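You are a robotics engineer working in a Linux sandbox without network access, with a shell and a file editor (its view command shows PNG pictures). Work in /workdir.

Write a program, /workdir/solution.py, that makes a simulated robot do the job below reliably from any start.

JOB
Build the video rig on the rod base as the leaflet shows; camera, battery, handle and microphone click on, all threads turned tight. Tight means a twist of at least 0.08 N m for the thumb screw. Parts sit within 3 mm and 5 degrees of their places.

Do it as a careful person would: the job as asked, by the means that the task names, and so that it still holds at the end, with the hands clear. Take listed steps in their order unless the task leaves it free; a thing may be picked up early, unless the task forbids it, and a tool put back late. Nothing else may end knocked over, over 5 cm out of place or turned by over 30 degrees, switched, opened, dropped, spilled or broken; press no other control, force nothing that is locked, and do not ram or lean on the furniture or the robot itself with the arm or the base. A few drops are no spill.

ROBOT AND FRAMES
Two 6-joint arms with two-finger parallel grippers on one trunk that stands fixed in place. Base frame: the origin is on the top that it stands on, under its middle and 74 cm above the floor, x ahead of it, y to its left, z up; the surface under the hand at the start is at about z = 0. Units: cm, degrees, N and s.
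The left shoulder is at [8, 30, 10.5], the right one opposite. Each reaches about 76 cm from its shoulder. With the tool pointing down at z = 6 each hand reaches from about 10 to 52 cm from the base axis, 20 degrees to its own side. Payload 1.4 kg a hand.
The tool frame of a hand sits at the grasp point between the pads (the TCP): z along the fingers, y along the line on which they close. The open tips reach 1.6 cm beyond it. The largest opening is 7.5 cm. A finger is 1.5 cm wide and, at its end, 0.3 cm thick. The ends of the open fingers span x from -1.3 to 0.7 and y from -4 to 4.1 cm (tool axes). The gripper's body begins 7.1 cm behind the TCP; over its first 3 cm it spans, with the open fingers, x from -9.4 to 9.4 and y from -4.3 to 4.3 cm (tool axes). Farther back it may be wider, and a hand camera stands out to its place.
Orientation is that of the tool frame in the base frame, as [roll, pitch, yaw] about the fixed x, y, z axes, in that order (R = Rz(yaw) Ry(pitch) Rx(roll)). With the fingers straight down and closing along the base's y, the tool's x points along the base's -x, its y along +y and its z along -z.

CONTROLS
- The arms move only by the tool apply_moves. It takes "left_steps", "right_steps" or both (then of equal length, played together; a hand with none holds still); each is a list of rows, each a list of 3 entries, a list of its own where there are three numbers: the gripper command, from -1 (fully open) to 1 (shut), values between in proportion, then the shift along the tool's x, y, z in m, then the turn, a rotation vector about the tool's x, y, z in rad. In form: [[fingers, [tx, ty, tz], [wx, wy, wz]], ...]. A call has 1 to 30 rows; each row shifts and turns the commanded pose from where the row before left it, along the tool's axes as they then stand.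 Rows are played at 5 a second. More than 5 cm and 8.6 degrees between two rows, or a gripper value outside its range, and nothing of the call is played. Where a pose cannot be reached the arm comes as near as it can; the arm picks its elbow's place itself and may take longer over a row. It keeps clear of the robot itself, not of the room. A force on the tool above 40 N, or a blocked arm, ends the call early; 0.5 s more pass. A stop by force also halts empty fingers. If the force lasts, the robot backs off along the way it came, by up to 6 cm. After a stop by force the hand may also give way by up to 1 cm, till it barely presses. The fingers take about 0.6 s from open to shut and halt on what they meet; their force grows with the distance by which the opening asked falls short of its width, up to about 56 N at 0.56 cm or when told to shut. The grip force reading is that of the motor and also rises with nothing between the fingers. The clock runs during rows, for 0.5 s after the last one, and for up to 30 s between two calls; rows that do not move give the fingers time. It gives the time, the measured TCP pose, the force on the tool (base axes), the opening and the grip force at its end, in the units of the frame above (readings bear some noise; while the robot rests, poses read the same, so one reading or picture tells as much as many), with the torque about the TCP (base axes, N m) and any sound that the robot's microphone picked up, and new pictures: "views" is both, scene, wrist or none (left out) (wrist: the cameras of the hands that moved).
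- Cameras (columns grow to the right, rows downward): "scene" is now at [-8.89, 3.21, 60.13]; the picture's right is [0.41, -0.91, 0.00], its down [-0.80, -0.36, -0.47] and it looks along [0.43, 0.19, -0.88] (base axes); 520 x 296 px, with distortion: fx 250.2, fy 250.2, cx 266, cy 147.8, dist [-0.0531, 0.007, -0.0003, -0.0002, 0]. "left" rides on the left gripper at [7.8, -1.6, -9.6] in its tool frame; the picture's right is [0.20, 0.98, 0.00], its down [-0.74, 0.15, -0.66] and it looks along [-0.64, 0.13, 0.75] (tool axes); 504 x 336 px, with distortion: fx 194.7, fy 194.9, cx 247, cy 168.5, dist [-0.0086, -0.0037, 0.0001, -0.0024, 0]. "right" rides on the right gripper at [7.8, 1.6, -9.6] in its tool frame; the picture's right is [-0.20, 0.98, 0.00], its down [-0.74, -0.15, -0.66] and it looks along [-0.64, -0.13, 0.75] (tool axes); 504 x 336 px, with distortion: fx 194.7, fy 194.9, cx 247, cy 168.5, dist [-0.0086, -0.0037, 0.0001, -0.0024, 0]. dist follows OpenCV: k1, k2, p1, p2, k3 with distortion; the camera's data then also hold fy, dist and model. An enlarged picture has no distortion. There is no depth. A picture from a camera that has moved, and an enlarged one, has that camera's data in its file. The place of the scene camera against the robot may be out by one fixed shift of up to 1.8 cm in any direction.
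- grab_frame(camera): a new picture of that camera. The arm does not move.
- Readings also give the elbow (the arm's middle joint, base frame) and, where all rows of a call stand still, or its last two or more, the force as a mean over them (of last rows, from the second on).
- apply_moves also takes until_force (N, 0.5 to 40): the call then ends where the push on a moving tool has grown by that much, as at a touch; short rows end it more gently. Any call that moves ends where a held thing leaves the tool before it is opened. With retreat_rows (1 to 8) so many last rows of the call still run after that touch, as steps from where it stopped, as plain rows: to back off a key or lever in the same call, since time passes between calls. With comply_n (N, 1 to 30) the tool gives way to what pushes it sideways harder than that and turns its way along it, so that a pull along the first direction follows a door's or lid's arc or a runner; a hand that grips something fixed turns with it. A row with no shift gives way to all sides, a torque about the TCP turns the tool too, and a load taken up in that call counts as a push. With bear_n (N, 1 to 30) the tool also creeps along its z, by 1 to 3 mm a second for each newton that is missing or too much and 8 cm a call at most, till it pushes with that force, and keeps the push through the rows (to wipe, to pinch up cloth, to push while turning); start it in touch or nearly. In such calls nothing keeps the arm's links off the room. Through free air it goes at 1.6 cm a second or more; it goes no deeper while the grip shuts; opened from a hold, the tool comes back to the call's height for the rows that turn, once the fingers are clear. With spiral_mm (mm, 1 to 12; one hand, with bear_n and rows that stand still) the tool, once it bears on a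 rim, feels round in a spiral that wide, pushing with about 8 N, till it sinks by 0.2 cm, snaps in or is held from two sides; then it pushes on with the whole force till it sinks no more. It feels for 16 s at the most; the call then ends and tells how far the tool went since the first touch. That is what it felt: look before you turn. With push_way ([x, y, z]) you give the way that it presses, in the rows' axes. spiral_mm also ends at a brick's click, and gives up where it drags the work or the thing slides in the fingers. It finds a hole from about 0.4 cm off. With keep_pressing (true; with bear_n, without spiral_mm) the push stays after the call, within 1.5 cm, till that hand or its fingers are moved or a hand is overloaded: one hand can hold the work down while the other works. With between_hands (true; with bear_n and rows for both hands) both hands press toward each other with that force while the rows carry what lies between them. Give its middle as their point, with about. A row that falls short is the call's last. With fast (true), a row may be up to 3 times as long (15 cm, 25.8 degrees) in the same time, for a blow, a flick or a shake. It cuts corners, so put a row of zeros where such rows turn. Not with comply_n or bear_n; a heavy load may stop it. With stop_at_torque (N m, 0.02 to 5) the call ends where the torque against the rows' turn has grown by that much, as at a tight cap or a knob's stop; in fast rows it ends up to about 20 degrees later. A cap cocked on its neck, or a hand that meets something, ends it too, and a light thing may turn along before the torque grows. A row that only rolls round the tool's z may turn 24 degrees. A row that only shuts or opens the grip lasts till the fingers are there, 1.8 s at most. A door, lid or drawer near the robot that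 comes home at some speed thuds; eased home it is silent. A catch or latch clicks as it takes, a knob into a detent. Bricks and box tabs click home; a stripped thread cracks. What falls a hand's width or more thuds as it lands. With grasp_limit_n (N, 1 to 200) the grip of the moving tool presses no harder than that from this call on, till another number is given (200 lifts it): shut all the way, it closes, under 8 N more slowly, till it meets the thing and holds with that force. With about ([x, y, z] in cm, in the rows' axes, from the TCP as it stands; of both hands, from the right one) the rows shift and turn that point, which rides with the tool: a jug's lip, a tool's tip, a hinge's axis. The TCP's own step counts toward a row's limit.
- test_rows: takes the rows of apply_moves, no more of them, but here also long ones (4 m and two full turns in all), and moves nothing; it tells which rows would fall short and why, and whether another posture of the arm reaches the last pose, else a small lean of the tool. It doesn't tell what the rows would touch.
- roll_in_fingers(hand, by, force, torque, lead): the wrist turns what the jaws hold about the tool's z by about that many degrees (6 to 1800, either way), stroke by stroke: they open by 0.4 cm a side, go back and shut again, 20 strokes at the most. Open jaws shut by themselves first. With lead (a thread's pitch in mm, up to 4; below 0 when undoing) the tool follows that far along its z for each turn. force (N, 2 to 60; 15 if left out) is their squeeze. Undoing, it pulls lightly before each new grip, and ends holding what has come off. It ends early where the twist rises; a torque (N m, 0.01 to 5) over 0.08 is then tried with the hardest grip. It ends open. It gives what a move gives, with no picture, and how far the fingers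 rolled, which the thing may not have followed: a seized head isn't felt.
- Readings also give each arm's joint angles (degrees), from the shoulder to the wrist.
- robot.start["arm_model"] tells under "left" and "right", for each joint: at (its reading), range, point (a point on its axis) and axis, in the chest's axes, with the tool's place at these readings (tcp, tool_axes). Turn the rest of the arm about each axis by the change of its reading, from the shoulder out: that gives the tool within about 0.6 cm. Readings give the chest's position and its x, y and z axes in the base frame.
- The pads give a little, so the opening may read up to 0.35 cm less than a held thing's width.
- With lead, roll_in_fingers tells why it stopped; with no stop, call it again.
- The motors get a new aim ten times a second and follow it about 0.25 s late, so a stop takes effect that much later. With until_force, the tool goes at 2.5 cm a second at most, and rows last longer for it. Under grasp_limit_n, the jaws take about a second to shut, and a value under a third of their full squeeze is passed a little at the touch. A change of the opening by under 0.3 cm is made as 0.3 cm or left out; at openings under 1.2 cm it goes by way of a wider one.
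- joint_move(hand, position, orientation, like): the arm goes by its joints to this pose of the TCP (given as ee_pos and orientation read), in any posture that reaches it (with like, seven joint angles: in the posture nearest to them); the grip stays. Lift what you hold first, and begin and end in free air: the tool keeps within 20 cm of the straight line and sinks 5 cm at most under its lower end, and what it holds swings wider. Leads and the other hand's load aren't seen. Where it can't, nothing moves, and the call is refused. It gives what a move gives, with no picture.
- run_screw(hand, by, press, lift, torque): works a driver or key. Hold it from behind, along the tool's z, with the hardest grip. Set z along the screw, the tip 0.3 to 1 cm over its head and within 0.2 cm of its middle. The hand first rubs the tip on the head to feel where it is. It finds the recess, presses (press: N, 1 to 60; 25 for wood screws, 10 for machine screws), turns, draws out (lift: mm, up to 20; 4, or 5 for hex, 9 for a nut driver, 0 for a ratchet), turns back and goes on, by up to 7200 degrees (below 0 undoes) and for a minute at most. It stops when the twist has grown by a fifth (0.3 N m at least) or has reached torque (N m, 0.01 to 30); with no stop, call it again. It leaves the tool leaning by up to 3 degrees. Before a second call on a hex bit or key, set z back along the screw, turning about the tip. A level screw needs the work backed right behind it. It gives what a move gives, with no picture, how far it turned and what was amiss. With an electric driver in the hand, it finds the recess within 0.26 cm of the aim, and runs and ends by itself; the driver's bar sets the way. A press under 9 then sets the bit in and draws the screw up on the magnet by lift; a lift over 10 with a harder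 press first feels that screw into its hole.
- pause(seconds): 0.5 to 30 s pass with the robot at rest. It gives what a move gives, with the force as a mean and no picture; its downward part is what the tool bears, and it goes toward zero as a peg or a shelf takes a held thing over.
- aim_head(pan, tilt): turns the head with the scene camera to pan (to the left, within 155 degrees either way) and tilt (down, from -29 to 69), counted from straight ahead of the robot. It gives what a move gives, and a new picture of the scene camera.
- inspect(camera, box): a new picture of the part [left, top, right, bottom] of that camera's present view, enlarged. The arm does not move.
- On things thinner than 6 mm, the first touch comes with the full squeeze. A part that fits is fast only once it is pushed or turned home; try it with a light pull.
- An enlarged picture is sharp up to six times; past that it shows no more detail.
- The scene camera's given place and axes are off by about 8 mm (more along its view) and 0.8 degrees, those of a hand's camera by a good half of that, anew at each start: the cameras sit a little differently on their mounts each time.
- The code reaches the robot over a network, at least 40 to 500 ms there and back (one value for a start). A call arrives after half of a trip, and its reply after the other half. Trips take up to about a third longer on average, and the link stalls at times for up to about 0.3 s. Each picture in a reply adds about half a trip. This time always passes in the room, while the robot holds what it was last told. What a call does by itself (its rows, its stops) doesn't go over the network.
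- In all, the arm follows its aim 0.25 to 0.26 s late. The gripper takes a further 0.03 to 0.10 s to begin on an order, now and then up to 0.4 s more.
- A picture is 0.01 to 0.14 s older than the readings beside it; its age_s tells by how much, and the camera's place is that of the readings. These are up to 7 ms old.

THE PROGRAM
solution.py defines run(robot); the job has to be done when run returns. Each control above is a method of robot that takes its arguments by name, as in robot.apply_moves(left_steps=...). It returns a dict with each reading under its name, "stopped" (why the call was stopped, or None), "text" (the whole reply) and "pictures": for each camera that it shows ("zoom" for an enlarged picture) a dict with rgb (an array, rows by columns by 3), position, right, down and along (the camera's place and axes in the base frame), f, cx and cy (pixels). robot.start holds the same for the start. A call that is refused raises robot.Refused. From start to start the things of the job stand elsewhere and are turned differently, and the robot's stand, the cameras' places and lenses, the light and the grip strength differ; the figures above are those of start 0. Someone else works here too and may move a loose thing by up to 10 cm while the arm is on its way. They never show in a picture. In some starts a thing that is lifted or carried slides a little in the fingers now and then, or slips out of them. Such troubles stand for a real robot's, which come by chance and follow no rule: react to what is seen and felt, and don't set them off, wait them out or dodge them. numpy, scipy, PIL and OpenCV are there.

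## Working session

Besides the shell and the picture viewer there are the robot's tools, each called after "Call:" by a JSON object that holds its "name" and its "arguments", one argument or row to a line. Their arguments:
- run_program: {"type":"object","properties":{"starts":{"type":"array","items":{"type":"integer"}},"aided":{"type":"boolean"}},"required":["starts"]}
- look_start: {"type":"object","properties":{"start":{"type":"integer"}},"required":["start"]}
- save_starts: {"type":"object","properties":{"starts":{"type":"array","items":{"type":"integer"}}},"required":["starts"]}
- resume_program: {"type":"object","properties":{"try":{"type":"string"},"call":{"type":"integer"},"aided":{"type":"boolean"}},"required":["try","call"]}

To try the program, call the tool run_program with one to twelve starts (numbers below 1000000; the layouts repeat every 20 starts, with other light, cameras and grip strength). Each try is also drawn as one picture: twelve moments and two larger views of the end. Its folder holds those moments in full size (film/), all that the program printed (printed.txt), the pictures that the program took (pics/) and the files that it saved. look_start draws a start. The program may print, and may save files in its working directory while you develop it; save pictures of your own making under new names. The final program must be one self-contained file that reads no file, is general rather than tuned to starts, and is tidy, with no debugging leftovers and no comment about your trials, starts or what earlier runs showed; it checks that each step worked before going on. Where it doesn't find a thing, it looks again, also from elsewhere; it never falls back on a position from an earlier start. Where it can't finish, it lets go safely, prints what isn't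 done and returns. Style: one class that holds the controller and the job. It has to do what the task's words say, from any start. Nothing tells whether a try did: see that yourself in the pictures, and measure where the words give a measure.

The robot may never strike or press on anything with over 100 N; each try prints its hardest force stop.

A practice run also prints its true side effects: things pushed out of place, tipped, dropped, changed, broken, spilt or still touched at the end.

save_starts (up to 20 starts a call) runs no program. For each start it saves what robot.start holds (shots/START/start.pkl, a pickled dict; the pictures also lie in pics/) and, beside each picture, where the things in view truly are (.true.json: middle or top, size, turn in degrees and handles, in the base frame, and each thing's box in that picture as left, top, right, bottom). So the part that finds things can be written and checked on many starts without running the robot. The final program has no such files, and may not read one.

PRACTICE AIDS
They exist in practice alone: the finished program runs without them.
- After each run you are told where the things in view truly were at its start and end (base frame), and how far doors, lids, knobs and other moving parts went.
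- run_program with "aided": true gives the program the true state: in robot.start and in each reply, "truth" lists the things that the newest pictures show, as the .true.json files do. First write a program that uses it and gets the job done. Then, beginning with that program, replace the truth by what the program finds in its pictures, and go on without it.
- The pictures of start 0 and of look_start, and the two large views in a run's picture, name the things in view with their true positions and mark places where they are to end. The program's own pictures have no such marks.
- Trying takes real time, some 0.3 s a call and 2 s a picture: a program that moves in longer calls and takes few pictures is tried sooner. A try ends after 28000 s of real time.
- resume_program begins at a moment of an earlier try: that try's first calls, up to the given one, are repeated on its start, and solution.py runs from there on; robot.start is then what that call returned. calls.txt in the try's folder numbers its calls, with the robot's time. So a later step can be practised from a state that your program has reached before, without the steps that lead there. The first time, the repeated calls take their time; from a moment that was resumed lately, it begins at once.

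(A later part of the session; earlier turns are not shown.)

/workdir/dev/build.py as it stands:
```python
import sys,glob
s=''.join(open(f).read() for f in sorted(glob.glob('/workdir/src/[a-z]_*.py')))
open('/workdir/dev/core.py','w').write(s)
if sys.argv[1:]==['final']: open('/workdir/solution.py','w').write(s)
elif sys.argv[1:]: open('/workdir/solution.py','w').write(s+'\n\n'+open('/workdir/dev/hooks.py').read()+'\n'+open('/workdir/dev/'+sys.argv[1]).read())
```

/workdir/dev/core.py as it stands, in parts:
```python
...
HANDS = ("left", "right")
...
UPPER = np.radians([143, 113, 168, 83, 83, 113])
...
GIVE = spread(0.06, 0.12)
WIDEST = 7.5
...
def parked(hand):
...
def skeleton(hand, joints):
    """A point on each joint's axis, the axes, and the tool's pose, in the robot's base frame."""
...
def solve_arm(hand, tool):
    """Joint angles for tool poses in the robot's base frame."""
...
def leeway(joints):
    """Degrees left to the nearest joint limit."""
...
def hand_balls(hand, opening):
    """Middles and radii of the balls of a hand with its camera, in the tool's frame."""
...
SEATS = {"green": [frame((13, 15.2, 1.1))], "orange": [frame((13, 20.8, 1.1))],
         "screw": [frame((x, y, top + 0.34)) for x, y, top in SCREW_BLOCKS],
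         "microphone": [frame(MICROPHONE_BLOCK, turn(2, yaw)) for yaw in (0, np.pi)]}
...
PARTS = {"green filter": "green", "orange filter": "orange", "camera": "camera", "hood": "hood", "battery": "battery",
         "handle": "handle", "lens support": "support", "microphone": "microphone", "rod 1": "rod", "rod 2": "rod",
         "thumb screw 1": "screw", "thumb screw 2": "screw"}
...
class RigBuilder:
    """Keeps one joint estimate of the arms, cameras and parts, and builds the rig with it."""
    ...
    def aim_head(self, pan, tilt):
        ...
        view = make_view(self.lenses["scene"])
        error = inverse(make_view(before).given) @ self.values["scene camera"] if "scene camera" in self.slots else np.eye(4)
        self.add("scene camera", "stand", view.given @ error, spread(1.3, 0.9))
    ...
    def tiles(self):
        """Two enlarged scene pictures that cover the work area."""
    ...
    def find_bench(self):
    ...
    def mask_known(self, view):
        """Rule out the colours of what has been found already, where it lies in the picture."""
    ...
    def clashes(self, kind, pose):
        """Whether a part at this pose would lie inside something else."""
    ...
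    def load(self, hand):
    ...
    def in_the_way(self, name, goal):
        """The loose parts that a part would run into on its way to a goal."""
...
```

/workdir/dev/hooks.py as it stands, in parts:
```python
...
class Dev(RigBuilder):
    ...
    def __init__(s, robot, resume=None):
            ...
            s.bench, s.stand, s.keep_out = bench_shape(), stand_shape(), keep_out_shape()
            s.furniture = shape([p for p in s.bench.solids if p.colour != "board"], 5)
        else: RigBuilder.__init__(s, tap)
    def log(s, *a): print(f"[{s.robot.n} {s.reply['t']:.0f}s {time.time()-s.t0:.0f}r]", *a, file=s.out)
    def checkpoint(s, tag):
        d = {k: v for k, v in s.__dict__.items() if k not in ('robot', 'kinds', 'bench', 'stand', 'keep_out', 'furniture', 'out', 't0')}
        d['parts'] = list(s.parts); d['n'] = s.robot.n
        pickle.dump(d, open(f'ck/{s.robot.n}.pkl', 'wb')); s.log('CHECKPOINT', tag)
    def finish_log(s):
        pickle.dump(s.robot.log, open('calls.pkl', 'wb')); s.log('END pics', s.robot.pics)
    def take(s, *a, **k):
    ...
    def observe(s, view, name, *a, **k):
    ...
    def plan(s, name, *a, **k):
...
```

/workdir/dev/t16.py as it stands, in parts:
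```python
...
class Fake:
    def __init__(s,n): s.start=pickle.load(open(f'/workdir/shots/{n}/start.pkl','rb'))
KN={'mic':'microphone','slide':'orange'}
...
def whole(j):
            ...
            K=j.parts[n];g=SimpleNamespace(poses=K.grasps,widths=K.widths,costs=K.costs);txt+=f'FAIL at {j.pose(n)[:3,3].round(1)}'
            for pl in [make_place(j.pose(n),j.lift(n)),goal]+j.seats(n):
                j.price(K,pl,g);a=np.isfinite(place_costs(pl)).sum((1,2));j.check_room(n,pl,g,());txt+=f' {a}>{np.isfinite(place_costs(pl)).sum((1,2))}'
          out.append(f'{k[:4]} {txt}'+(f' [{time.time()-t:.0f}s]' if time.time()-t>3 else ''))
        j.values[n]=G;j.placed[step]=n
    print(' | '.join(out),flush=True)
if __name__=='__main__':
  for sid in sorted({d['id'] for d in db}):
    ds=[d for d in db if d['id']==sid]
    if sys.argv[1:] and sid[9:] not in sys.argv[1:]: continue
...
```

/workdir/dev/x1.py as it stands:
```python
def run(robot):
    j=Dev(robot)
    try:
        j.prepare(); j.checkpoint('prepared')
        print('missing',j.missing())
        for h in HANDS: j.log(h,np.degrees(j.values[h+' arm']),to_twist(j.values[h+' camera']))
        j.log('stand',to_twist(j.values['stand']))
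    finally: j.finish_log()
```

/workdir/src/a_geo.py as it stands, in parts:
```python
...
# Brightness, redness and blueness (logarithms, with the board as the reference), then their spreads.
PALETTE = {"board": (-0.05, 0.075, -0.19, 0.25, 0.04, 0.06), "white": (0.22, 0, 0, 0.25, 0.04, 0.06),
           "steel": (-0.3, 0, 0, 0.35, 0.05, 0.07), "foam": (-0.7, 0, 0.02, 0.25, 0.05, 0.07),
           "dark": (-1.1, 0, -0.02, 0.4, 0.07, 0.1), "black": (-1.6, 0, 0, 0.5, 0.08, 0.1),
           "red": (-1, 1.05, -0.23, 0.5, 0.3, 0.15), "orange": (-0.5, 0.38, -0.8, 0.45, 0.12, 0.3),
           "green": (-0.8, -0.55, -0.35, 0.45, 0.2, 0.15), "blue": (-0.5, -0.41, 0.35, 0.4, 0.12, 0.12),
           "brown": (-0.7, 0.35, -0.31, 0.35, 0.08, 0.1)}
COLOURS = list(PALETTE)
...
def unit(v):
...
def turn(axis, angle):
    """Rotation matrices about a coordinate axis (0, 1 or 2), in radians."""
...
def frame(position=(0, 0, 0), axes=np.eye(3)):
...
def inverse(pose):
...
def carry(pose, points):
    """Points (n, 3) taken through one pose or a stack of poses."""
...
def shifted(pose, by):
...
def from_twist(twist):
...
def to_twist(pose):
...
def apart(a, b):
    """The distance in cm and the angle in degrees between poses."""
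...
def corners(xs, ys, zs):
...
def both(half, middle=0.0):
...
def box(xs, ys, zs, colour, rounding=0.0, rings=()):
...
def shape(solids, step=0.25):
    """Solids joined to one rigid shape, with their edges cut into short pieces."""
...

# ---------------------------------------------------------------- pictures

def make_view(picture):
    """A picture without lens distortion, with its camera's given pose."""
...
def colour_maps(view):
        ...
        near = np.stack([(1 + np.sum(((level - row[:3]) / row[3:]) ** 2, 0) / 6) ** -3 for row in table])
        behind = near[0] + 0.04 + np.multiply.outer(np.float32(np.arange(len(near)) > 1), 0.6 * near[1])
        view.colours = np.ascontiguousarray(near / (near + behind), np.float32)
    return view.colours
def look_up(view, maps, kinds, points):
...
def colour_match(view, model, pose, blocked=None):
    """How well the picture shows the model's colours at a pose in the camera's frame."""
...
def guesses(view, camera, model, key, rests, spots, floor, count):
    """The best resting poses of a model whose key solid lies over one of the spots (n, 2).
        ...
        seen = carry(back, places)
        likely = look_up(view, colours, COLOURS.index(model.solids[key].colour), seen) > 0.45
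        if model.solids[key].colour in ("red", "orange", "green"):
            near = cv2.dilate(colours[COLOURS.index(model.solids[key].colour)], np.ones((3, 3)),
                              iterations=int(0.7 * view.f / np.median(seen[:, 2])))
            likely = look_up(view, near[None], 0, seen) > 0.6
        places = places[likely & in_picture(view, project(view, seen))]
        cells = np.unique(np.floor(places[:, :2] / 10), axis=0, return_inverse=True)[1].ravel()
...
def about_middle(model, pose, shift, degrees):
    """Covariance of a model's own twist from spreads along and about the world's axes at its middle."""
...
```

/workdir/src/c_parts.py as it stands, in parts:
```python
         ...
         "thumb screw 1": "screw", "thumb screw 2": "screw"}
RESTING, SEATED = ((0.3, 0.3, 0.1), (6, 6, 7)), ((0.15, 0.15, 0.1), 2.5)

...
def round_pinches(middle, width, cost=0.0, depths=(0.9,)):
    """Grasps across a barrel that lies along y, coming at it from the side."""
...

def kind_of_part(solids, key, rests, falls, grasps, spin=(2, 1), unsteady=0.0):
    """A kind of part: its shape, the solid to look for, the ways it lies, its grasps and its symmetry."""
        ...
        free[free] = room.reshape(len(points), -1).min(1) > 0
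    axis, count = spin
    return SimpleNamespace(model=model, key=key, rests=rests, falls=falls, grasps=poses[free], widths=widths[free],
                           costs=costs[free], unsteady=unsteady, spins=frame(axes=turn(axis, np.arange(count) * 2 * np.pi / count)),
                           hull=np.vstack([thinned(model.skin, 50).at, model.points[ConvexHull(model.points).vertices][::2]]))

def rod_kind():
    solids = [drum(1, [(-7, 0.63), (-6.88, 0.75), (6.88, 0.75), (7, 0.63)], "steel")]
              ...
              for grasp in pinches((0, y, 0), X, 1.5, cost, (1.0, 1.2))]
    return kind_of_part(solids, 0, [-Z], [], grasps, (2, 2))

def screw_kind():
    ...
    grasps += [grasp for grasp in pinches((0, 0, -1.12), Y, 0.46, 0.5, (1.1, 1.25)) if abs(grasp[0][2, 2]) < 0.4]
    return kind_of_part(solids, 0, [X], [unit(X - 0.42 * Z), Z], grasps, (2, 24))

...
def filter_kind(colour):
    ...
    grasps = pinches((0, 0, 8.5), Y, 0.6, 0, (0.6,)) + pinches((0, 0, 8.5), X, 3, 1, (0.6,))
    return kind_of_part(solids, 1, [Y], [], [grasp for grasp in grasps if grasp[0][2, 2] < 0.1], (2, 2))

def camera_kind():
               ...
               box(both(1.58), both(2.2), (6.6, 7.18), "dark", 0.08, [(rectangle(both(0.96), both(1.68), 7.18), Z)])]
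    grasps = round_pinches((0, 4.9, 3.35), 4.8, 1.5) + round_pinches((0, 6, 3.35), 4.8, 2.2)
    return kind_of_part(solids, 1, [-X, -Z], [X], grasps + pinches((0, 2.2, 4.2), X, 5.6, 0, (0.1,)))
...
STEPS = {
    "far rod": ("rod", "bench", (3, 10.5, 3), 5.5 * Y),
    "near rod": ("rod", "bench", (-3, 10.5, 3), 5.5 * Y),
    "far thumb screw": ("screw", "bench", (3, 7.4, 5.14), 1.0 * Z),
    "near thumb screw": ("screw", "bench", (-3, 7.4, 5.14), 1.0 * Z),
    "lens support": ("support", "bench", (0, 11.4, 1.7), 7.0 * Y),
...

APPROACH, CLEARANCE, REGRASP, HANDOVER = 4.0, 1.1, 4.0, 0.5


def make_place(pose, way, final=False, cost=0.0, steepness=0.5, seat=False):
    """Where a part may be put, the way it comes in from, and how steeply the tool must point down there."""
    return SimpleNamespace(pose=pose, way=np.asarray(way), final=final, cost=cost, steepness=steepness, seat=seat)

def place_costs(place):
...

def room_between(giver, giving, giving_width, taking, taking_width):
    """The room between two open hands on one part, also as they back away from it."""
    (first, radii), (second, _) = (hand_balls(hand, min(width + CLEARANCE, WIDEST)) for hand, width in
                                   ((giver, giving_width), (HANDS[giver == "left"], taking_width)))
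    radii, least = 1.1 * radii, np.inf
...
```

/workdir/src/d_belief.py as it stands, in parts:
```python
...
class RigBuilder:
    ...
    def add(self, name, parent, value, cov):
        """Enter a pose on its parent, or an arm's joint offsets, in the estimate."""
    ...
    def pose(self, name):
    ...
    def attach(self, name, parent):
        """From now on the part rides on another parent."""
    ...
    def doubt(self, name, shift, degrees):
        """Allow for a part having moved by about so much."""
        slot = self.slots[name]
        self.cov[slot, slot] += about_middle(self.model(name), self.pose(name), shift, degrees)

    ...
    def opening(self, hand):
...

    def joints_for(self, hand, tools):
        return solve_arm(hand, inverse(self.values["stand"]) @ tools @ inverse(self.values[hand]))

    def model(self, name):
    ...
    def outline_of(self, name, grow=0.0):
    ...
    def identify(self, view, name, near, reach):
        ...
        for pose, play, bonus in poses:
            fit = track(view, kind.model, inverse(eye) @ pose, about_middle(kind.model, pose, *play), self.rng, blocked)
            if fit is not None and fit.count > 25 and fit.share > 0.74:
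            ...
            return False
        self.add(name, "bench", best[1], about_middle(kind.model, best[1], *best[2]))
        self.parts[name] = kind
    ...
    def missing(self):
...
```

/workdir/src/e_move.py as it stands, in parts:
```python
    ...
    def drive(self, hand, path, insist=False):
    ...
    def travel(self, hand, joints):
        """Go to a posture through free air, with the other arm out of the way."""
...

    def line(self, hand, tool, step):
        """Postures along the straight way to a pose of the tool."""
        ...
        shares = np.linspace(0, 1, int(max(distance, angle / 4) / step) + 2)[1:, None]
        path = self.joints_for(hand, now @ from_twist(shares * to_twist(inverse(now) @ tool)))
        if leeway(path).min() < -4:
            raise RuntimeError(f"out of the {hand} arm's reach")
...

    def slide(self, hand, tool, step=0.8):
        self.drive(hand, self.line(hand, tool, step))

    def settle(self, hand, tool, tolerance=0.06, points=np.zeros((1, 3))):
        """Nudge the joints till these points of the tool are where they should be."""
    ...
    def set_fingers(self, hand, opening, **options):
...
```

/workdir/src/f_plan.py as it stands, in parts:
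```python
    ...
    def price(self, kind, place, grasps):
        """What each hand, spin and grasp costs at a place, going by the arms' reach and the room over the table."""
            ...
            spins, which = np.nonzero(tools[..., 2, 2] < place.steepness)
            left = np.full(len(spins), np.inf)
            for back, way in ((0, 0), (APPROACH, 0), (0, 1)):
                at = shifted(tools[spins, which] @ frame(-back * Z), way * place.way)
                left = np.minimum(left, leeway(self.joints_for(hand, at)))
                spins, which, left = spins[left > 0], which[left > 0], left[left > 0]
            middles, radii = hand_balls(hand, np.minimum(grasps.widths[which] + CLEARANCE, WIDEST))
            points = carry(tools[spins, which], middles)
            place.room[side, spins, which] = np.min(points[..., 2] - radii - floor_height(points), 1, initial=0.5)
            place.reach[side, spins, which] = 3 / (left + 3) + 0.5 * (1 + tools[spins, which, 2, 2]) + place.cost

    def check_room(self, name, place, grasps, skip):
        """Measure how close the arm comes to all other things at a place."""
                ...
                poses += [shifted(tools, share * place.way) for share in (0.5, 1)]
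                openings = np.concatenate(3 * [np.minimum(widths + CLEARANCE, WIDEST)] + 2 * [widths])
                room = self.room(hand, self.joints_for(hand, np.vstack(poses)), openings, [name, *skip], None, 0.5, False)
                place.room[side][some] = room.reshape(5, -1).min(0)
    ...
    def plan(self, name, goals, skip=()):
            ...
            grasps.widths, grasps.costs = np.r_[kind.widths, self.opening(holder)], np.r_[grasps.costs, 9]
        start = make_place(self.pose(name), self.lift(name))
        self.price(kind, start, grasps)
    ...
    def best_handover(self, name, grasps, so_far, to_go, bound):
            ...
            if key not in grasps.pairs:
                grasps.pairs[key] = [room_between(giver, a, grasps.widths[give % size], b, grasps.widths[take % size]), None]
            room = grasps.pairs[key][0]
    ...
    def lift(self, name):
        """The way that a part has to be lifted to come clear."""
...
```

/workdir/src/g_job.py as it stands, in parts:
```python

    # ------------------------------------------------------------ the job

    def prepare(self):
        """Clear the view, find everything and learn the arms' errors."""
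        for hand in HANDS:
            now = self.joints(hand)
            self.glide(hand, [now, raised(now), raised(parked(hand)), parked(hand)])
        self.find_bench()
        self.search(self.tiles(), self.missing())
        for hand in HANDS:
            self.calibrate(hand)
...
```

```bash
cd /workdir; python3 - <<'E'
p='/workdir/src/d_belief.py';s=open(p).read()
s=s.replace('''    def joints_for(self, hand, tools):
        return solve_arm(hand, inverse(self.values["stand"]) @ tools @ inverse(self.values[hand]))
''','''    def joints_for(self, hand, tools, lean=0.0):
        """Joint angles for poses of the tool, which may lean outward by some degrees to reach them."""
        tools = inverse(self.values["stand"]) @ tools @ inverse(self.values[hand])
        joints, used = solve_arm(hand, tools), 0
        for _ in range(5 * (lean > 0)):
            used = np.clip(used + 0.3 * (joints[..., 3] - UPPER[3] + 0.02), 0, np.radians(lean))
            plane = turn(2, joints[..., 0])
            axes = plane @ turn(1, -used) @ np.swapaxes(plane, -1, -2) @ tools[..., :3, :3]
            joints = solve_arm(hand, frame(tools[..., :3, 3], axes))
        return joints
''')
open(p,'w').write(s)
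p='/workdir/src/f_plan.py';s=open(p).read()
s=s.replace('''            left = np.full(len(spins), np.inf)
            for back, way in ((0, 0), (APPROACH, 0), (0, 1)):
                at = shifted(tools[spins, which] @ frame(-back * Z), way * place.way)
                left = np.minimum(left, leeway(self.joints_for(hand, at)))
                spins, which, left = spins[left > 0], which[left > 0], left[left > 0]
            middles, radii = hand_balls(hand, np.minimum(grasps.widths[which] + CLEARANCE, WIDEST))
''','''            left = np.full(len(spins), np.inf)
            for back, way, lean in ((0, 0, place.lean), (APPROACH, 0, 2 * place.lean), (0, 1, 2 * place.lean)):
                at = shifted(tools[spins, which] @ frame(-back * Z), way * place.way)
                left = np.minimum(left, leeway(self.joints_for(hand, at, lean)))
                spins, which, left = spins[left > 0], which[left > 0], left[left > 0]
            short = -leeway(self.joints_for(hand, tools[spins, which])).clip(max=0)
            middles, radii = hand_balls(hand, kind.opening(grasps.widths[which]))
''')
s=s.replace("0.5 * (1 + tools[spins, which, 2, 2]) + place.cost","0.5 * (1 + tools[spins, which, 2, 2]) + 0.15 * short + place.cost")
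s=s.replace('''                openings = np.concatenate(3 * [np.minimum(widths + CLEARANCE, WIDEST)] + 2 * [widths])
                room = self.room(hand, self.joints_for(hand, np.vstack(poses)), openings,''','''                openings = np.concatenate(3 * [self.parts[name].opening(widths)] + 2 * [widths])
                room = self.room(hand, self.joints_for(hand, np.vstack(poses), 2 * place.lean), openings,''')
s=s.replace("start = make_place(self.pose(name), self.lift(name))","start = make_place(self.pose(name), self.lift(name), lean=8)")
s=s.replace("room_between(giver, a, grasps.widths[give % size], b, grasps.widths[take % size])","room_between(giver, a, b, self.parts[name].opening(grasps.widths[[give % size, take % size]]))")
open(p,'w').write(s)
p='/workdir/src/c_parts.py';s=open(p).read()
s=s.replace("steepness=0.5, seat=False):","steepness=0.5, seat=False, lean=0):").replace("steepness=steepness, seat=seat)","steepness=steepness, seat=seat, lean=lean)")
s=s.replace('''def room_between(giver, giving, giving_width, taking, taking_width):''','''def room_between(giver, giving, taking, openings):''')
s=s.replace('''(hand_balls(hand, min(width + CLEARANCE, WIDEST)) for hand, width in
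                                   ((giver, giving_width), (HANDS[giver == "left"], taking_width)))''','''map(hand_balls, (giver, HANDS[giver == "left"]), openings)''')
s=s.replace("APPROACH, CLEARANCE, REGRASP, HANDOVER = 4.0, 1.1, 4.0, 0.5","APPROACH, REGRASP, HANDOVER = 4.0, 4.0, 0.5")
s=s.replace("spin=(2, 1), unsteady=0.0):","spin=(2, 1), unsteady=0.0, clearance=1.1):")
s=s.replace("costs=costs[free], unsteady=unsteady, spins=","costs=costs[free], unsteady=unsteady, opening=lambda width: np.minimum(width + clearance, WIDEST),\n                           spins=")
s=s.replace("if grasp[0][2, 2] < 0.1], (2, 2))","if grasp[0][2, 2] < 0.1], (2, 2), 0, 0.7)")
open(p,'w').write(s)
s=open('/workdir/dev/t16.py').read()
s=s.replace("txt+=f' {a}>{np.isfinite(place_costs(pl)).sum((1,2))}'","""txt+=f' {a}>{np.isfinite(place_costs(pl)).sum((1,2))}'
                if a.sum() and not np.isfinite(place_costs(pl)).sum():
                    ob=j.obstacles
                    for i,nm in enumerate(['stand','keep','furn']+[x for x in j.parts if x!=n]):
                        j.obstacles=lambda skip:[ob(skip)[i]];j.price(K,pl,g);j.check_room(n,pl,g,());c=np.isfinite(place_costs(pl)).sum()
                        if c<a.sum(): txt+=f'<{nm} {c}>'
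                    del j.obstacles;txt+=str(pl.pose[:3,:3].round(1).tolist())""").replace("make_place(j.pose(n),j.lift(n)),goal","make_place(j.pose(n),j.lift(n),lean=8),goal")
open('/workdir/dev/t16.py','w').write(s)
E
python3 dev/build.py x1.py; cd dev; K=camera python3 t16.py 6; K=battery python3 t16.py 2; K=orange python3 t16.py 2 4
```

```text
== 019_start6 [30. -8.  0.] [] came FAIL at [ -2.7 -23.4   3.6] [ 4 22]>[0 0]<stand 0><keep 2><furn 2><rod 1 2><rod 2 2><lens support 2><hood 2><thumb screw 1 2><thumb screw 2 2><battery 2><handle 2><microphone 2><green filter 2><orange filter 2>[[-0.0, -0.9, -0.4], [0.0, 0.4, -0.9], [1.0, -0.0, 0.0]] [40 40]>[12 11]
== 018_start2 [30.  7.  0.] [] batt 46>rH l30:3.6
== 018_start2 [30.  7.  0.] [] oran 30>l30:1.1
== 019_start4 [30.  2.  0.] [] oran 30>l30:1.1
```

```bash
cd /workdir; python3 - <<'E'
p='/workdir/src/c_parts.py';s=open(p).read()
s=s.replace("grasps = round_pinches((0, 4.9, 3.35), 4.8, 1.5) + round_pinches((0, 6, 3.35), 4.8, 2.2)","grasps = [grasp for y, cost in ((4.9, 1.5), (6, 2.2), (7.3, 3.5), (8.6, 6)) for grasp in round_pinches((0, y, 3.35), 4.8, cost)]")
s=s.replace("spin=(2, 1), unsteady=0.0, clearance=1.1):","spins=np.eye(3)[None], unsteady=0.0, clearance=1.1, axis=None):")
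s=s.replace("    axis, count = spin\n","")
s=s.replace("spins=frame(axes=turn(axis, np.arange(count) * 2 * np.pi / count)),","spins=frame(axes=spins), axis=axis,")
s=s.replace('''    return kind_of_part(solids, 0, [-Z], [], grasps, (2, 2))''','''    spins = np.vstack([turn(1, angle) @ EITHER_WAY for angle in np.radians((0, 15, -15, 30, -30))])
    return kind_of_part(solids, 0, [-Z], [], [grasp for grasp in grasps if grasp[0][2, 2] < -0.5], spins, axis=1)''')
s=s.replace("grasps, (2, 24))","grasps, turn(2, np.radians(np.arange(0, 360, 15))), axis=2)")
s=s.replace("(2, 2)","EITHER_WAY")
s=s.replace("RESTING, SEATED =","EITHER_WAY = turn(2, [0, np.pi])\nRESTING, SEATED =")
s=s.replace('''def rod_kind():''','''def looseness(kind, pose, shift, degrees):
    """Covariance of a part's pose; a turn that changes nothing is left out."""
    kept = np.ones(6) if kind.axis is None else 1 - np.eye(6)[3 + kind.axis]
    return about_middle(kind.model, pose, shift, degrees) * np.outer(kept, kept)


def rod_kind():''')
s=s.replace('''def make_place(pose, way, final=False''','''def make_place(pose, way, final=False''')
open(p,'w').write(s)
p='/workdir/src/d_belief.py';s=open(p).read()
s=s.replace("self.cov[slot, slot] += about_middle(self.model(name), self.pose(name), shift, degrees)","self.cov[slot, slot] += looseness(self.parts[name], self.pose(name), shift, degrees)")
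s=s.replace("about_middle(kind.model, pose, *play)","looseness(kind, pose, *play)").replace("about_middle(kind.model, best[1], *best[2])","looseness(kind, best[1], *best[2])")
open(p,'w').write(s)
p='/workdir/src/e_move.py';s=open(p).read()
s=s.replace('''    def line(self, hand, tool, step):''','''    def line(self, hand, tool, step, lean=0.0):''').replace("to_twist(inverse(now) @ tool)))\n","to_twist(inverse(now) @ tool)), lean)\n")
s=s.replace('''    def slide(self, hand, tool, step=0.8):
        self.drive(hand, self.line(hand, tool, step))
''','''    def slide(self, hand, tool, step=0.8, lean=0.0):
        self.drive(hand, self.line(hand, tool, step, lean))

    def within_reach(self, hand, tool, lean):
        return self.values["stand"] @ skeleton(hand, self.joints_for(hand, tool, lean))[2] @ self.values[hand]
''')
open(p,'w').write(s)
E
cat > src/g_hands.py <<'E'

    # ------------------------------------------------------------ taking and leaving

    def regard(self, camera, name, *others):
        """Look closely at a part and at what is around it; tells whether the part was seen."""
        view = self.take(camera, self.outline_of(name, 2.0), 6.0 if camera == "scene" else 3.0)
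        for other in others:
            self.observe(view, other)
        return self.observe(view, name, tries=2) is not None

    def pick(self, name, move):
        """Take a part from where it lies or from the other hand."""
        hand, kind, giver = move.hand, self.parts[name], self.parents[name]

        def tool(back):
            return self.pose(name) @ move.grasp @ frame(-back * Z)
        self.set_fingers(hand, kind.opening(move.width))
        self.travel(hand, self.joints_for(hand, tool(APPROACH), 16))
        for back in (2.0, 0.0):
            self.doubt(name, 0.1, 1.0)
            if not self.regard(hand, name, "bench"):
                raise RuntimeError(f"the {name} is not where it was")
            self.slide(hand, self.within_reach(hand, tool(back), 8), 0.6, 16)
        self.settle(hand, self.within_reach(hand, tool(0), 8), 0.1)
        self.set_fingers(hand, 0)
        if abs(self.opening(hand) + 0.1 - move.width) > 0.3 + 0.05 * move.width:
            raise RuntimeError(f"the fingers did not close on the {name}")
        self.attach(name, hand)
        offset = to_twist(self.values[name] @ move.grasp) * [1, 0, 1, 0, 1, 0]
        self.add(name, hand, from_twist(offset) @ inverse(move.grasp), looseness(kind, np.eye(4), 0.12, 2.5))
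        if giver in HANDS:
            self.let_go(giver)
        else:
            self.slide(hand, shifted(self.pose(hand), self.lift(name)), 0.6, 16)

    def let_go(self, hand, clearance=1.1):
        """Open the fingers and draw them back."""
        self.set_fingers(hand, self.opening(hand) + clearance)
        self.slide(hand, self.pose(hand) @ frame(-APPROACH * Z), 0.8, 16)

    def line_up(self, name, hand, place, turned):
        """Bring a held part right before a place, going by both cameras."""
        def tool(gap):
            return shifted(self.pose(place.carrier) @ place.offset @ turned, place.way + (gap - 1) * unit(place.way)) @ inverse(self.values[name])
        self.travel(hand, self.joints_for(hand, tool(1.5)))
        self.doubt(name, 0.15, 2.5)
        for gap in (0.9, 0.3):
            self.observe(self.take(hand), "bench")
            for camera in (hand, "scene"):
                self.regard(camera, name, *{"bench", place.carrier})
            self.slide(hand, tool(gap), 0.4)
        points = self.parts[name].model.points
        ahead = points @ (place.way @ self.pose(name)[:3, :3])
        self.settle(hand, tool(0.3), 0.05, carry(self.values[name], points[ahead < ahead.min() + 0.3]))
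        return tool

    def goal(self, step):
        kind, carrier, at, way = STEPS[step]
        place = make_place(self.pose(carrier) @ frame(at), way + unit(way), True, steepness=-0.999 if kind == "screw" else 0.5)
        place.carrier, place.offset = carrier, frame(at)
        return place
E
git mv 2>/dev/null; mv src/g_job.py src/h_job.py
python3 - <<'E'
p='/workdir/dev/hooks.py';s=open(p).read()
s=s.replace('''            s.furniture = shape([p for p in s.bench.solids if p.colour != "board"], 5)
''','''            s.furniture = shape([p for p in s.bench.solids if p.colour != "board"], 5); s.building_room = shape([box(both(7), (-12, 27), (0, 20), "white")], 5)
''').replace("'furniture', 'out'","'furniture', 'building_room', 'out'")
s=s.replace('''    def finish_log(s):''','''    def truth(s, word):
        return [(t['centre'], t['yaw'], t['tilt']) for t in s.robot.last.get('truth') or [] if word in t['name']]
    def finish_log(s):''')
open(p,'w').write(s)
E
cat > dev/x2.py <<'E'
def run(robot):
    j=Dev(robot)
    try:
        j.prepare(); j.checkpoint('prepared')
        print('missing',j.missing())
        goal=j.goal('far rod');name=min(('rod 1','rod 2'),key=lambda n:apart(j.pose(n),goal.pose)[0])
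        j.log('in way',j.in_the_way(name,goal))
        m=j.plan(name,[goal])[0];j.pick(name,m);j.checkpoint('picked')
        m=j.plan(name,[goal])[0];h=m.hand
        tool=j.line_up(name,h,goal,m.turn);j.checkpoint('lined up');j.verbose=2
        for gap in np.arange(-.2,-7,-.6):
            j.slide(h,tool(gap),.3);j.log(gap,to_twist(j.pose(name)))
            if j.pose(name)[1,3]>goal.pose[1,3]+5.5+gap+.6: break
        j.regard(h,name,'bench');j.regard('scene',name,'bench');j.log(to_twist(j.pose(name)))
        j.attach(name,'bench');j.let_go(h);j.doubt(name,.2,2);j.regard(h,name,'bench');j.log(to_twist(j.pose(name)))
    finally: j.finish_log()
E
python3 dev/build.py x2.py; cd dev; K=camera python3 t16.py 6;K=rod python3 t16.py 4
```

```text
== 019_start6 [30. -8.  0.] [] came 47>lH r22:7.4
== 019_start4 [30.  2.  0.] [] rod 7>l16:2.2 | rod 1>l30:1.4
```

Call:
{"name": "run_program", "arguments": {
  "starts": [4],
  "aided": true
}}

```text
start 4: the program crashed; ended at 167 s after 57 calls; force stops 0; side effects: none; picture: runs/023_start4/film.png
truly, at the start (base frame, cm): rig rod middle [30.8, 23.0, 1.5], turned -28.0 degrees; rig rod middle [45.2, 46.9, 1.5], turned -52.0 degrees; lens support middle [32.6, 50.3, 2.8], turned -83.0 degrees; matte box hood middle [29.8, 38.0, 6.1], turned 159.0 degrees; orange filter slide middle [43.0, 22.8, 5.8], turned -90.0 degrees; green filter slide middle [43.0, 17.2, 5.8], turned -90.0 degrees; thumb screw middle [41.5, -3.2, 1.8], turned -156.0 degrees; thumb screw middle [45.6, 27.6, 1.8], turned -127.0 degrees; box camera middle [22.2, -22.0, 3.6], turned 15.0 degrees; block battery middle [46.1, -29.0, 2.8], turned 169.0 degrees; top handle middle [46.7, -13.8, 2.1], turned 172.0 degrees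; rig microphone middle [48.2, 4.2, 2.0], turned -97.0 degrees; white lead middle [42.0, -38.0, 0.3]; green lead middle [42.0, -41.5, 0.3]; yellow lead middle [42.0, -45.0, 0.3]; white plug middle [25.0, -38.0, 0.6], turned -90.0 degrees
truly, at the end (base frame, cm): rig rod middle [30.8, 23.0, 1.5], turned -28.0 degrees; rig rod middle [45.2, 46.9, 1.5], turned -52.0 degrees; lens support middle [32.6, 50.3, 2.8], turned -83.0 degrees; matte box hood middle [29.8, 38.0, 6.1], turned 159.0 degrees; orange filter slide middle [43.0, 22.8, 5.8], turned -90.0 degrees; green filter slide middle [43.0, 17.2, 5.8], turned -90.0 degrees; thumb screw middle [41.5, -3.2, 1.8], turned -156.0 degrees; thumb screw middle [45.6, 27.6, 1.8], turned -127.0 degrees; box camera middle [22.2, -22.0, 3.6], turned 15.0 degrees; top handle middle [46.7, -13.8, 2.1], turned 172.0 degrees; rig microphone middle [48.2, 4.2, 2.0], turned -97.0 degrees; rod base middle [30.0, 2.0, 2.8], turned -90.0 degrees; video rig work board middle [35.5, 8.5, 1.5], turned -90.0 degrees; video rig leaflet middle [63.5, 14.7, 13.3], turned -90.0 degrees
missing ['rod 1', 'rod 2']
Traceback (most recent call last):
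  File "solution.py", line 1734, in run
    goal=j.goal('far rod');name=min(('rod 1','rod 2'),key=lambda n:apart(j.pose(n),goal.pose)[0])
                                ~~~^^^^^^^^^^^^^^^^^^^^^^^^^^^^^^^^^^^^^^^^^^^^^^^^^^^^^^^^^^^^^^
  File "solution.py", line 1734, in <lambda>
    goal=j.goal('far rod');name=min(('rod 1','rod 2'),key=lambda n:apart(j.pose(n),goal.pose)[0])
                                                                         ~~~~~~^^^
  File "solution.py", line 890, in pose
    return self.locate(name)[0]
           ~~~~~~~~~~~^^^^^^
  File "solution.py", line 879, in locate
    pose, rates = self.locate(self.parents[name])
                              ~~~~~~~~~~~~^^^^^^
KeyError: 'rod 1'
```

```bash
cd /workdir; wc -l src/*; grep -v "see left\|see right\|route" runs/023_start4/log.txt | cut -c1-130; python3 - <<'E'
import json,glob,cv2
fs=sorted(glob.glob('/workdir/runs/023_start4/pics/*zoom.png'));print(fs[3])
cv2.imwrite('/tmp/m.png',cv2.resize(cv2.imread(fs[3]),None,fx=2,fy=2))
E
```

```text
  480 src/a_geo.py
  129 src/b_arm.py
  225 src/c_parts.py
  348 src/d_belief.py
  187 src/e_move.py
  198 src/f_plan.py
   61 src/g_hands.py
   13 src/h_job.py
 1641 total
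[7 25s 20r]   see scene:bench share 0.95 n 374 surprise 0.0 moved 0.13cm 0.1deg off 0.0px
[7 25s 20r]   see scene:bench share 0.93 n 383 surprise 0.2 moved 0.03cm 0.1deg off 0.0px
[10 25s 23r]   see scene:green filter share 0.87 n 235 surprise 0.1 moved 0.04cm 0.4deg off 0.0px
[10 25s 23r] identify green filter [13.  15.2  9.2] True [12.91 15.21  1.06 -0.    0.02  0.  ]
[11 25s 26r]   see scene:orange filter share 0.91 n 236 surprise 0.2 moved 0.06cm 0.1deg off 0.0px
[11 25s 26r] identify orange filter [13.  20.8  9.2] True [13.19 20.95  1.1   0.01 -0.01  0.  ]
[12 25s 32r]   see scene:camera share 0.90 n 398 surprise 0.2 moved 0.08cm 0.2deg off 0.0px
[12 25s 32r] identify camera [-10.4 -25.2   2.8] True [ -4.63 -19.96   3.25   1.48  -1.13   1.4 ]
[13 25s 40r]   see scene:hood share 0.97 n 400 surprise 2.0 moved 0.25cm 0.1deg off 0.0px
[13 25s 41r] identify hood [-1.2  36.8   7.02] True [-3.25 37.01  0.92 -0.02 -0.01 -1.95]
[14 25s 44r]   see scene:battery share 0.91 n 214 surprise 0.0 moved 0.03cm 0.0deg off 0.0px
[14 25s 44r] identify battery [ 16.4 -31.2   2.8] True [ 14.69 -28.09   2.9   -0.47   1.98  -1.95]
[15 25s 48r]   see scene:handle share 0.93 n 238 surprise 0.3 moved 0.09cm 0.6deg off 0.0px
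[15 25s 48r] identify handle [ 16.8 -14.4   2.1] True [ 16.43 -18.14   2.13  -1.12   1.3    1.09]
[16 25s 52r]   see scene:lens support share 0.96 n 157 surprise 1.0 moved 0.17cm 0.5deg off 0.0px
[16 25s 52r] identify lens support [ 3.2 48.8  1.3] True [ 2.55 48.26  0.79 -0.    0.   -3.02]
[17 25s 58r]   see scene:microphone share 0.96 n 203 surprise 0.2 moved 0.03cm 1.6deg off 0.0px
[17 25s 58r] identify microphone [17.6   4.8   2.14] True [19.78  2.64  1.79 -0.11 -1.37 -0.11]
[18 25s 64r] identify rod 1 [24.   -1.6   0.75] False 
[19 25s 65r] identify rod 1 [24.    5.2   0.75] False 
[20 25s 66r] identify rod 1 [23.2  10.    0.75] False 
[21 25s 67r] identify rod 1 [24.8  30.    0.75] False 
[22 25s 71r] identify rod 2 [24.   -1.6   0.75] False 
[23 25s 72r] identify rod 2 [24.    5.2   0.75] False 
[24 25s 73r] identify rod 2 [23.2  10.    0.75] False 
[25 25s 74r] identify rod 2 [24.8  30.    0.75] False 
[26 25s 77r]   see scene:thumb screw 1 share 0.98 n 76 surprise 0.0 moved 0.01cm 0.4deg off 0.0px
[26 25s 77r] identify thumb screw 1 [15.2  26.    1.88] True [15.63 25.55  1.75 -1.83  0.64  1.83]
[27 25s 79r]   see scene:thumb screw 2 share 0.99 n 79 surprise 0.1 moved 0.03cm 0.2deg off 0.0px
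[27 25s 79r] identify thumb screw 2 [11.2  -4.8   1.88] True [11.58 -5.22  1.76 -1.51  0.99  1.5 ]
[57 167s 146r] CHECKPOINT prepared
[57 167s 146r] END pics 33
/workdir/runs/023_start4/pics/013_zoom.png
```

View /tmp/m.png

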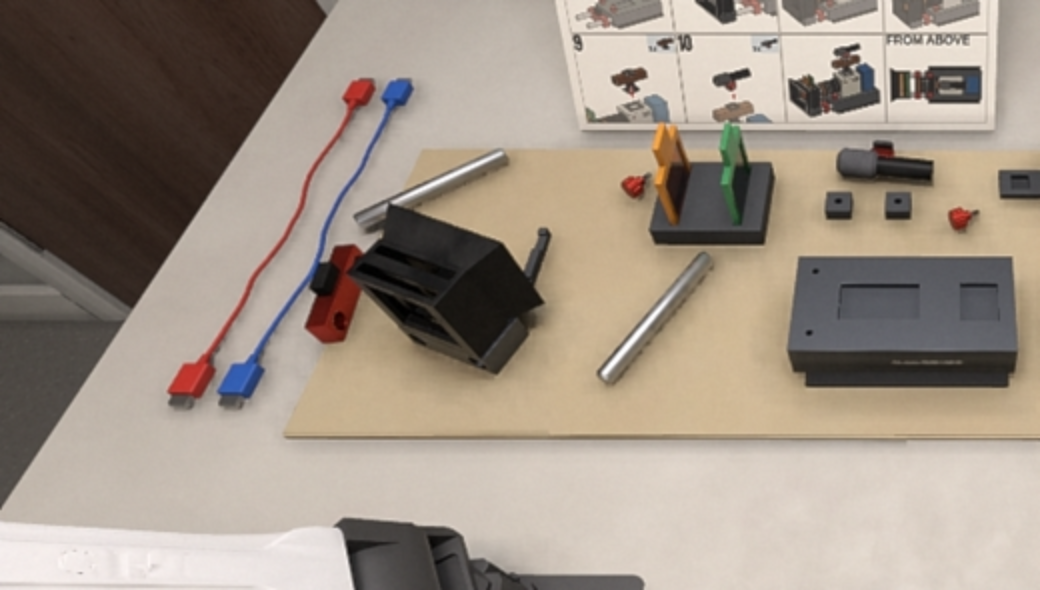

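```bash
cd /workdir; python3 - <<'E'
p='/workdir/src/a_geo.py';s=open(p).read()
s=s.replace('''"white": (0.22, 0, 0, 0.25, 0.04, 0.06),
           "steel": (-0.3, 0, 0, 0.35, 0.05, 0.07),''','''"table": (0.08, 0, -0.03, 0.08, 0.03, 0.04),
           "white": (0.25, 0, 0, 0.25, 0.04, 0.06), "steel": (-0.2, 0, 0, 0.45, 0.05, 0.07),
          ''')
s=s.replace('''        behind = near[0] + 0.04 + np.multiply.outer(np.float32(np.arange(len(near)) > 1), 0.6 * near[1])
''','''        behind = near[0] + 0.04 + np.multiply.outer(np.float32([2 * (name != "white") for name in PALETTE]), near[1])
''')
s=s.replace('''        likely = look_up(view, colours, COLOURS.index(model.solids[key].colour), seen) > 0.45
        if model.solids[key].colour in ("red", "orange", "green"):
            near = cv2.dilate(colours[COLOURS.index(model.solids[key].colour)], np.ones((3, 3)),
                              iterations=int(0.7 * view.f / np.median(seen[:, 2])))
            likely = look_up(view, near[None], 0, seen) > 0.6
''','''        near = cv2.dilate(colours[COLOURS.index(model.solids[key].colour)], np.ones((3, 3)),
                          iterations=max(1, int(0.3 * view.f / np.median(seen[:, 2]))))
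        likely = look_up(view, near[None], 0, seen) > 0.65
''')
open(p,'w').write(s)
E
python3 dev/build.py x2.py; cd dev; cat > t17.py <<'E'
from core import *
import os,pickle,time,glob,sys
np.set_printoptions(suppress=True,linewidth=170,precision=2)
db=pickle.load(open('db.pkl','rb'));KN={'mic':'microphone','slide':'orange'}
class Fake:
    def __init__(s,n,D): s.start=pickle.load(open(f'/workdir/shots/{n}/start.pkl','rb'));s.D=D;s.k=0
    def aim_head(s,**k):
        r=dict(s.start);r['pictures']={'scene':s.D['full']};return r
    def inspect(s,camera,box):
        s.k+=1;return {'pictures':{'zoom':s.D['tiles'][(s.k-1)%2]}}
spots = corners(np.arange(-26, 28, 0.4), np.arange(-48, 60, 0.4), 0)[:, :2]
for sid in sorted({d['id'] for d in db}):
    if sys.argv[1:] and sid[9:] not in sys.argv[1:]: continue
    D=pickle.load(open(f'/workdir/runs/{sid}/log.pkl','rb'));ds=[d for d in db if d['id']==sid]
    j=RigBuilder(Fake(int(sid[9:]),D));j.joints=lambda h:parked(h);j.pose0=j.pose;j.find_bench();views=j.tiles();out=[];t=time.time()
    for k in ('green','orange'): j.add(k+' filter','bench',SEATS[k][0],GIVE);j.parts[k+' filter']=j.kinds[k]
    for name in j.missing():
        k=PARTS[name];kind=j.kinds[k];true=[d for d in ds if KN.get(d['kind'],d['kind'])==k and not d.get('used')]
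        if not true: continue
        likely=[]
        for v in views:
            j.mask_known(v);eye=j.pose('scene camera')
            likely+=[(s,p) for s,p in guesses(v,eye,kind.model,kind.key,kind.rests+kind.falls,spots,floor_height,6) if not j.clashes(kind,p)]
        likely.sort(key=lambda e:-e[0]);key=kind.model.solids[kind.key].middle[None]
        hit=[(i,d) for i,(s,p) in enumerate(likely) for d in true if np.linalg.norm(carry(p,key)-carry(d['pose'],key))<min(3,.6*kind.model.radius+.3)]
        d=hit[0][1] if hit else true[0];d['used']=1
        bad=max([s for s,p in likely if all(np.linalg.norm(carry(p,key)-carry(e['pose'],key))>4 for e in true)],default=0)
        j.add(name,'bench',d['pose'],GIVE);j.parts[name]=kind
        v=make_view(d['pic']);v.board=j.board['scene'];c=colour_match(v,kind.model,d['cam']@d['pose'])
        out.append(f"{k[:3]} #{hit[0][0] if hit else 'X'} {likely[hit[0][0]][0] if hit else 0:.2f}/{bad:.2f} c{c:.2f}".replace('0.','.'))
    print(sid[9:],' | '.join(out),f'{time.time()-t:.0f}s',flush=True)
E
(python3 t17.py 0 2 1 3 > /tmp/a.txt 2>&1 &) ; python3 t17.py 4 5 6 8 9 2>&1; sleep 2; cat /tmp/a.txt
```

```text
4 cam #0 .58/.26 c.85 | hoo #0 .53/.35 c.85 | bat #0 .58/.10 c.82 | han #0 .55/.27 c.88 | sup #0 .49/.21 c.78 | mic #0 .42/.00 c.81 | rod #0 .37/.33 c.62 | rod #0 .34/.33 c.54 | scr #0 .62/.00 c.80 | scr #0 .52/.40 c.82 24s
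5 cam #0 .54/.28 c.89 | hoo #0 .64/.39 c.81 | bat #0 .58/.13 c.90 | han #0 .67/.00 c.92 | sup #0 .52/.24 c.86 | mic #0 .39/.00 c.81 | rod #0 .51/.40 c.70 | rod #1 .40/.40 c.61 | scr #0 .60/.00 c.78 | scr #0 .55/.41 c.82 22s
6 cam #0 .53/.27 c.88 | hoo #0 .64/.12 c.90 | bat #0 .57/.07 c.82 | han #0 .62/.20 c.84 | sup #0 .60/.21 c.83 | mic #0 .40/.00 c.84 | rod #0 .42/.31 c.60 | rod #0 .36/.31 c.54 | scr #0 .58/.00 c.79 | scr #0 .54/.00 c.79 18s
8 cam #0 .48/.30 c.87 | hoo #0 .65/.47 c.83 | bat #0 .48/.10 c.90 | han #0 .60/.26 c.87 | sup #2 .57/.70 c.88 | mic #0 .47/.00 c.87 | rod #0 .53/.00 c.66 | rod #0 .40/.00 c.61 | scr #0 .65/.42 c.82 | scr #0 .59/.42 c.82 20s
9 cam #0 .54/.26 c.90 | hoo #0 .59/.38 c.83 | bat #0 .55/.34 c.93 | han #0 .58/.19 c.86 | sup #0 .45/.23 c.79 | mic #0 .43/.00 c.87 | rod #0 .45/.00 c.72 | rod #0 .38/.00 c.58 | scr #0 .61/.00 c.83 | scr #0 .50/.43 c.76 18s
0 cam #1 .19/.19 c.89 | hoo #X .00/.10 c.59 | bat #0 .75/.00 c.92 | han #0 .63/.23 c.85 | sup #X .00/.24 c.73 | mic #0 .57/.32 c.85 | rod #0 .47/.31 c.59 | rod #X .00/.36 c.68 | scr #0 .72/.22 c.83 | scr #0 .49/.22 c.71 13s
2 cam #0 .66/.25 c.89 | hoo #X .00/.36 c.75 | bat #0 .70/.11 c.93 | han #0 .62/.26 c.88 | sup #0 .68/.30 c.87 | mic #0 .40/.31 c.92 | rod #0 .51/.00 c.66 | rod #0 .35/.00 c.53 | scr #0 .64/.00 c.85 | scr #0 .56/.00 c.86 23s
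1 cam #0 .63/.28 c.85 | hoo #0 .54/.00 c.86 | bat #0 .59/.09 c.87 | han #0 .64/.29 c.92 | sup #0 .55/.20 c.88 | mic #0 .42/.25 c.84 | rod #0 .39/.00 c.54 | rod #X .00/.00 c.44 | scr #0 .67/.00 c.83 | scr #0 .60/.00 c.79 18s
3 cam #0 .47/.26 c.79 | hoo #0 .64/.42 c.83 | bat #0 .65/.08 c.89 | han #0 .59/.21 c.81 | sup #0 .47/.00 c.78 | mic #0 .31/.00 c.85 | rod #0 .48/.00 c.72 | rod #0 .44/.00 c.73 | scr #0 .53/.43 c.78 | scr #0 .52/.43 c.75 18s
```

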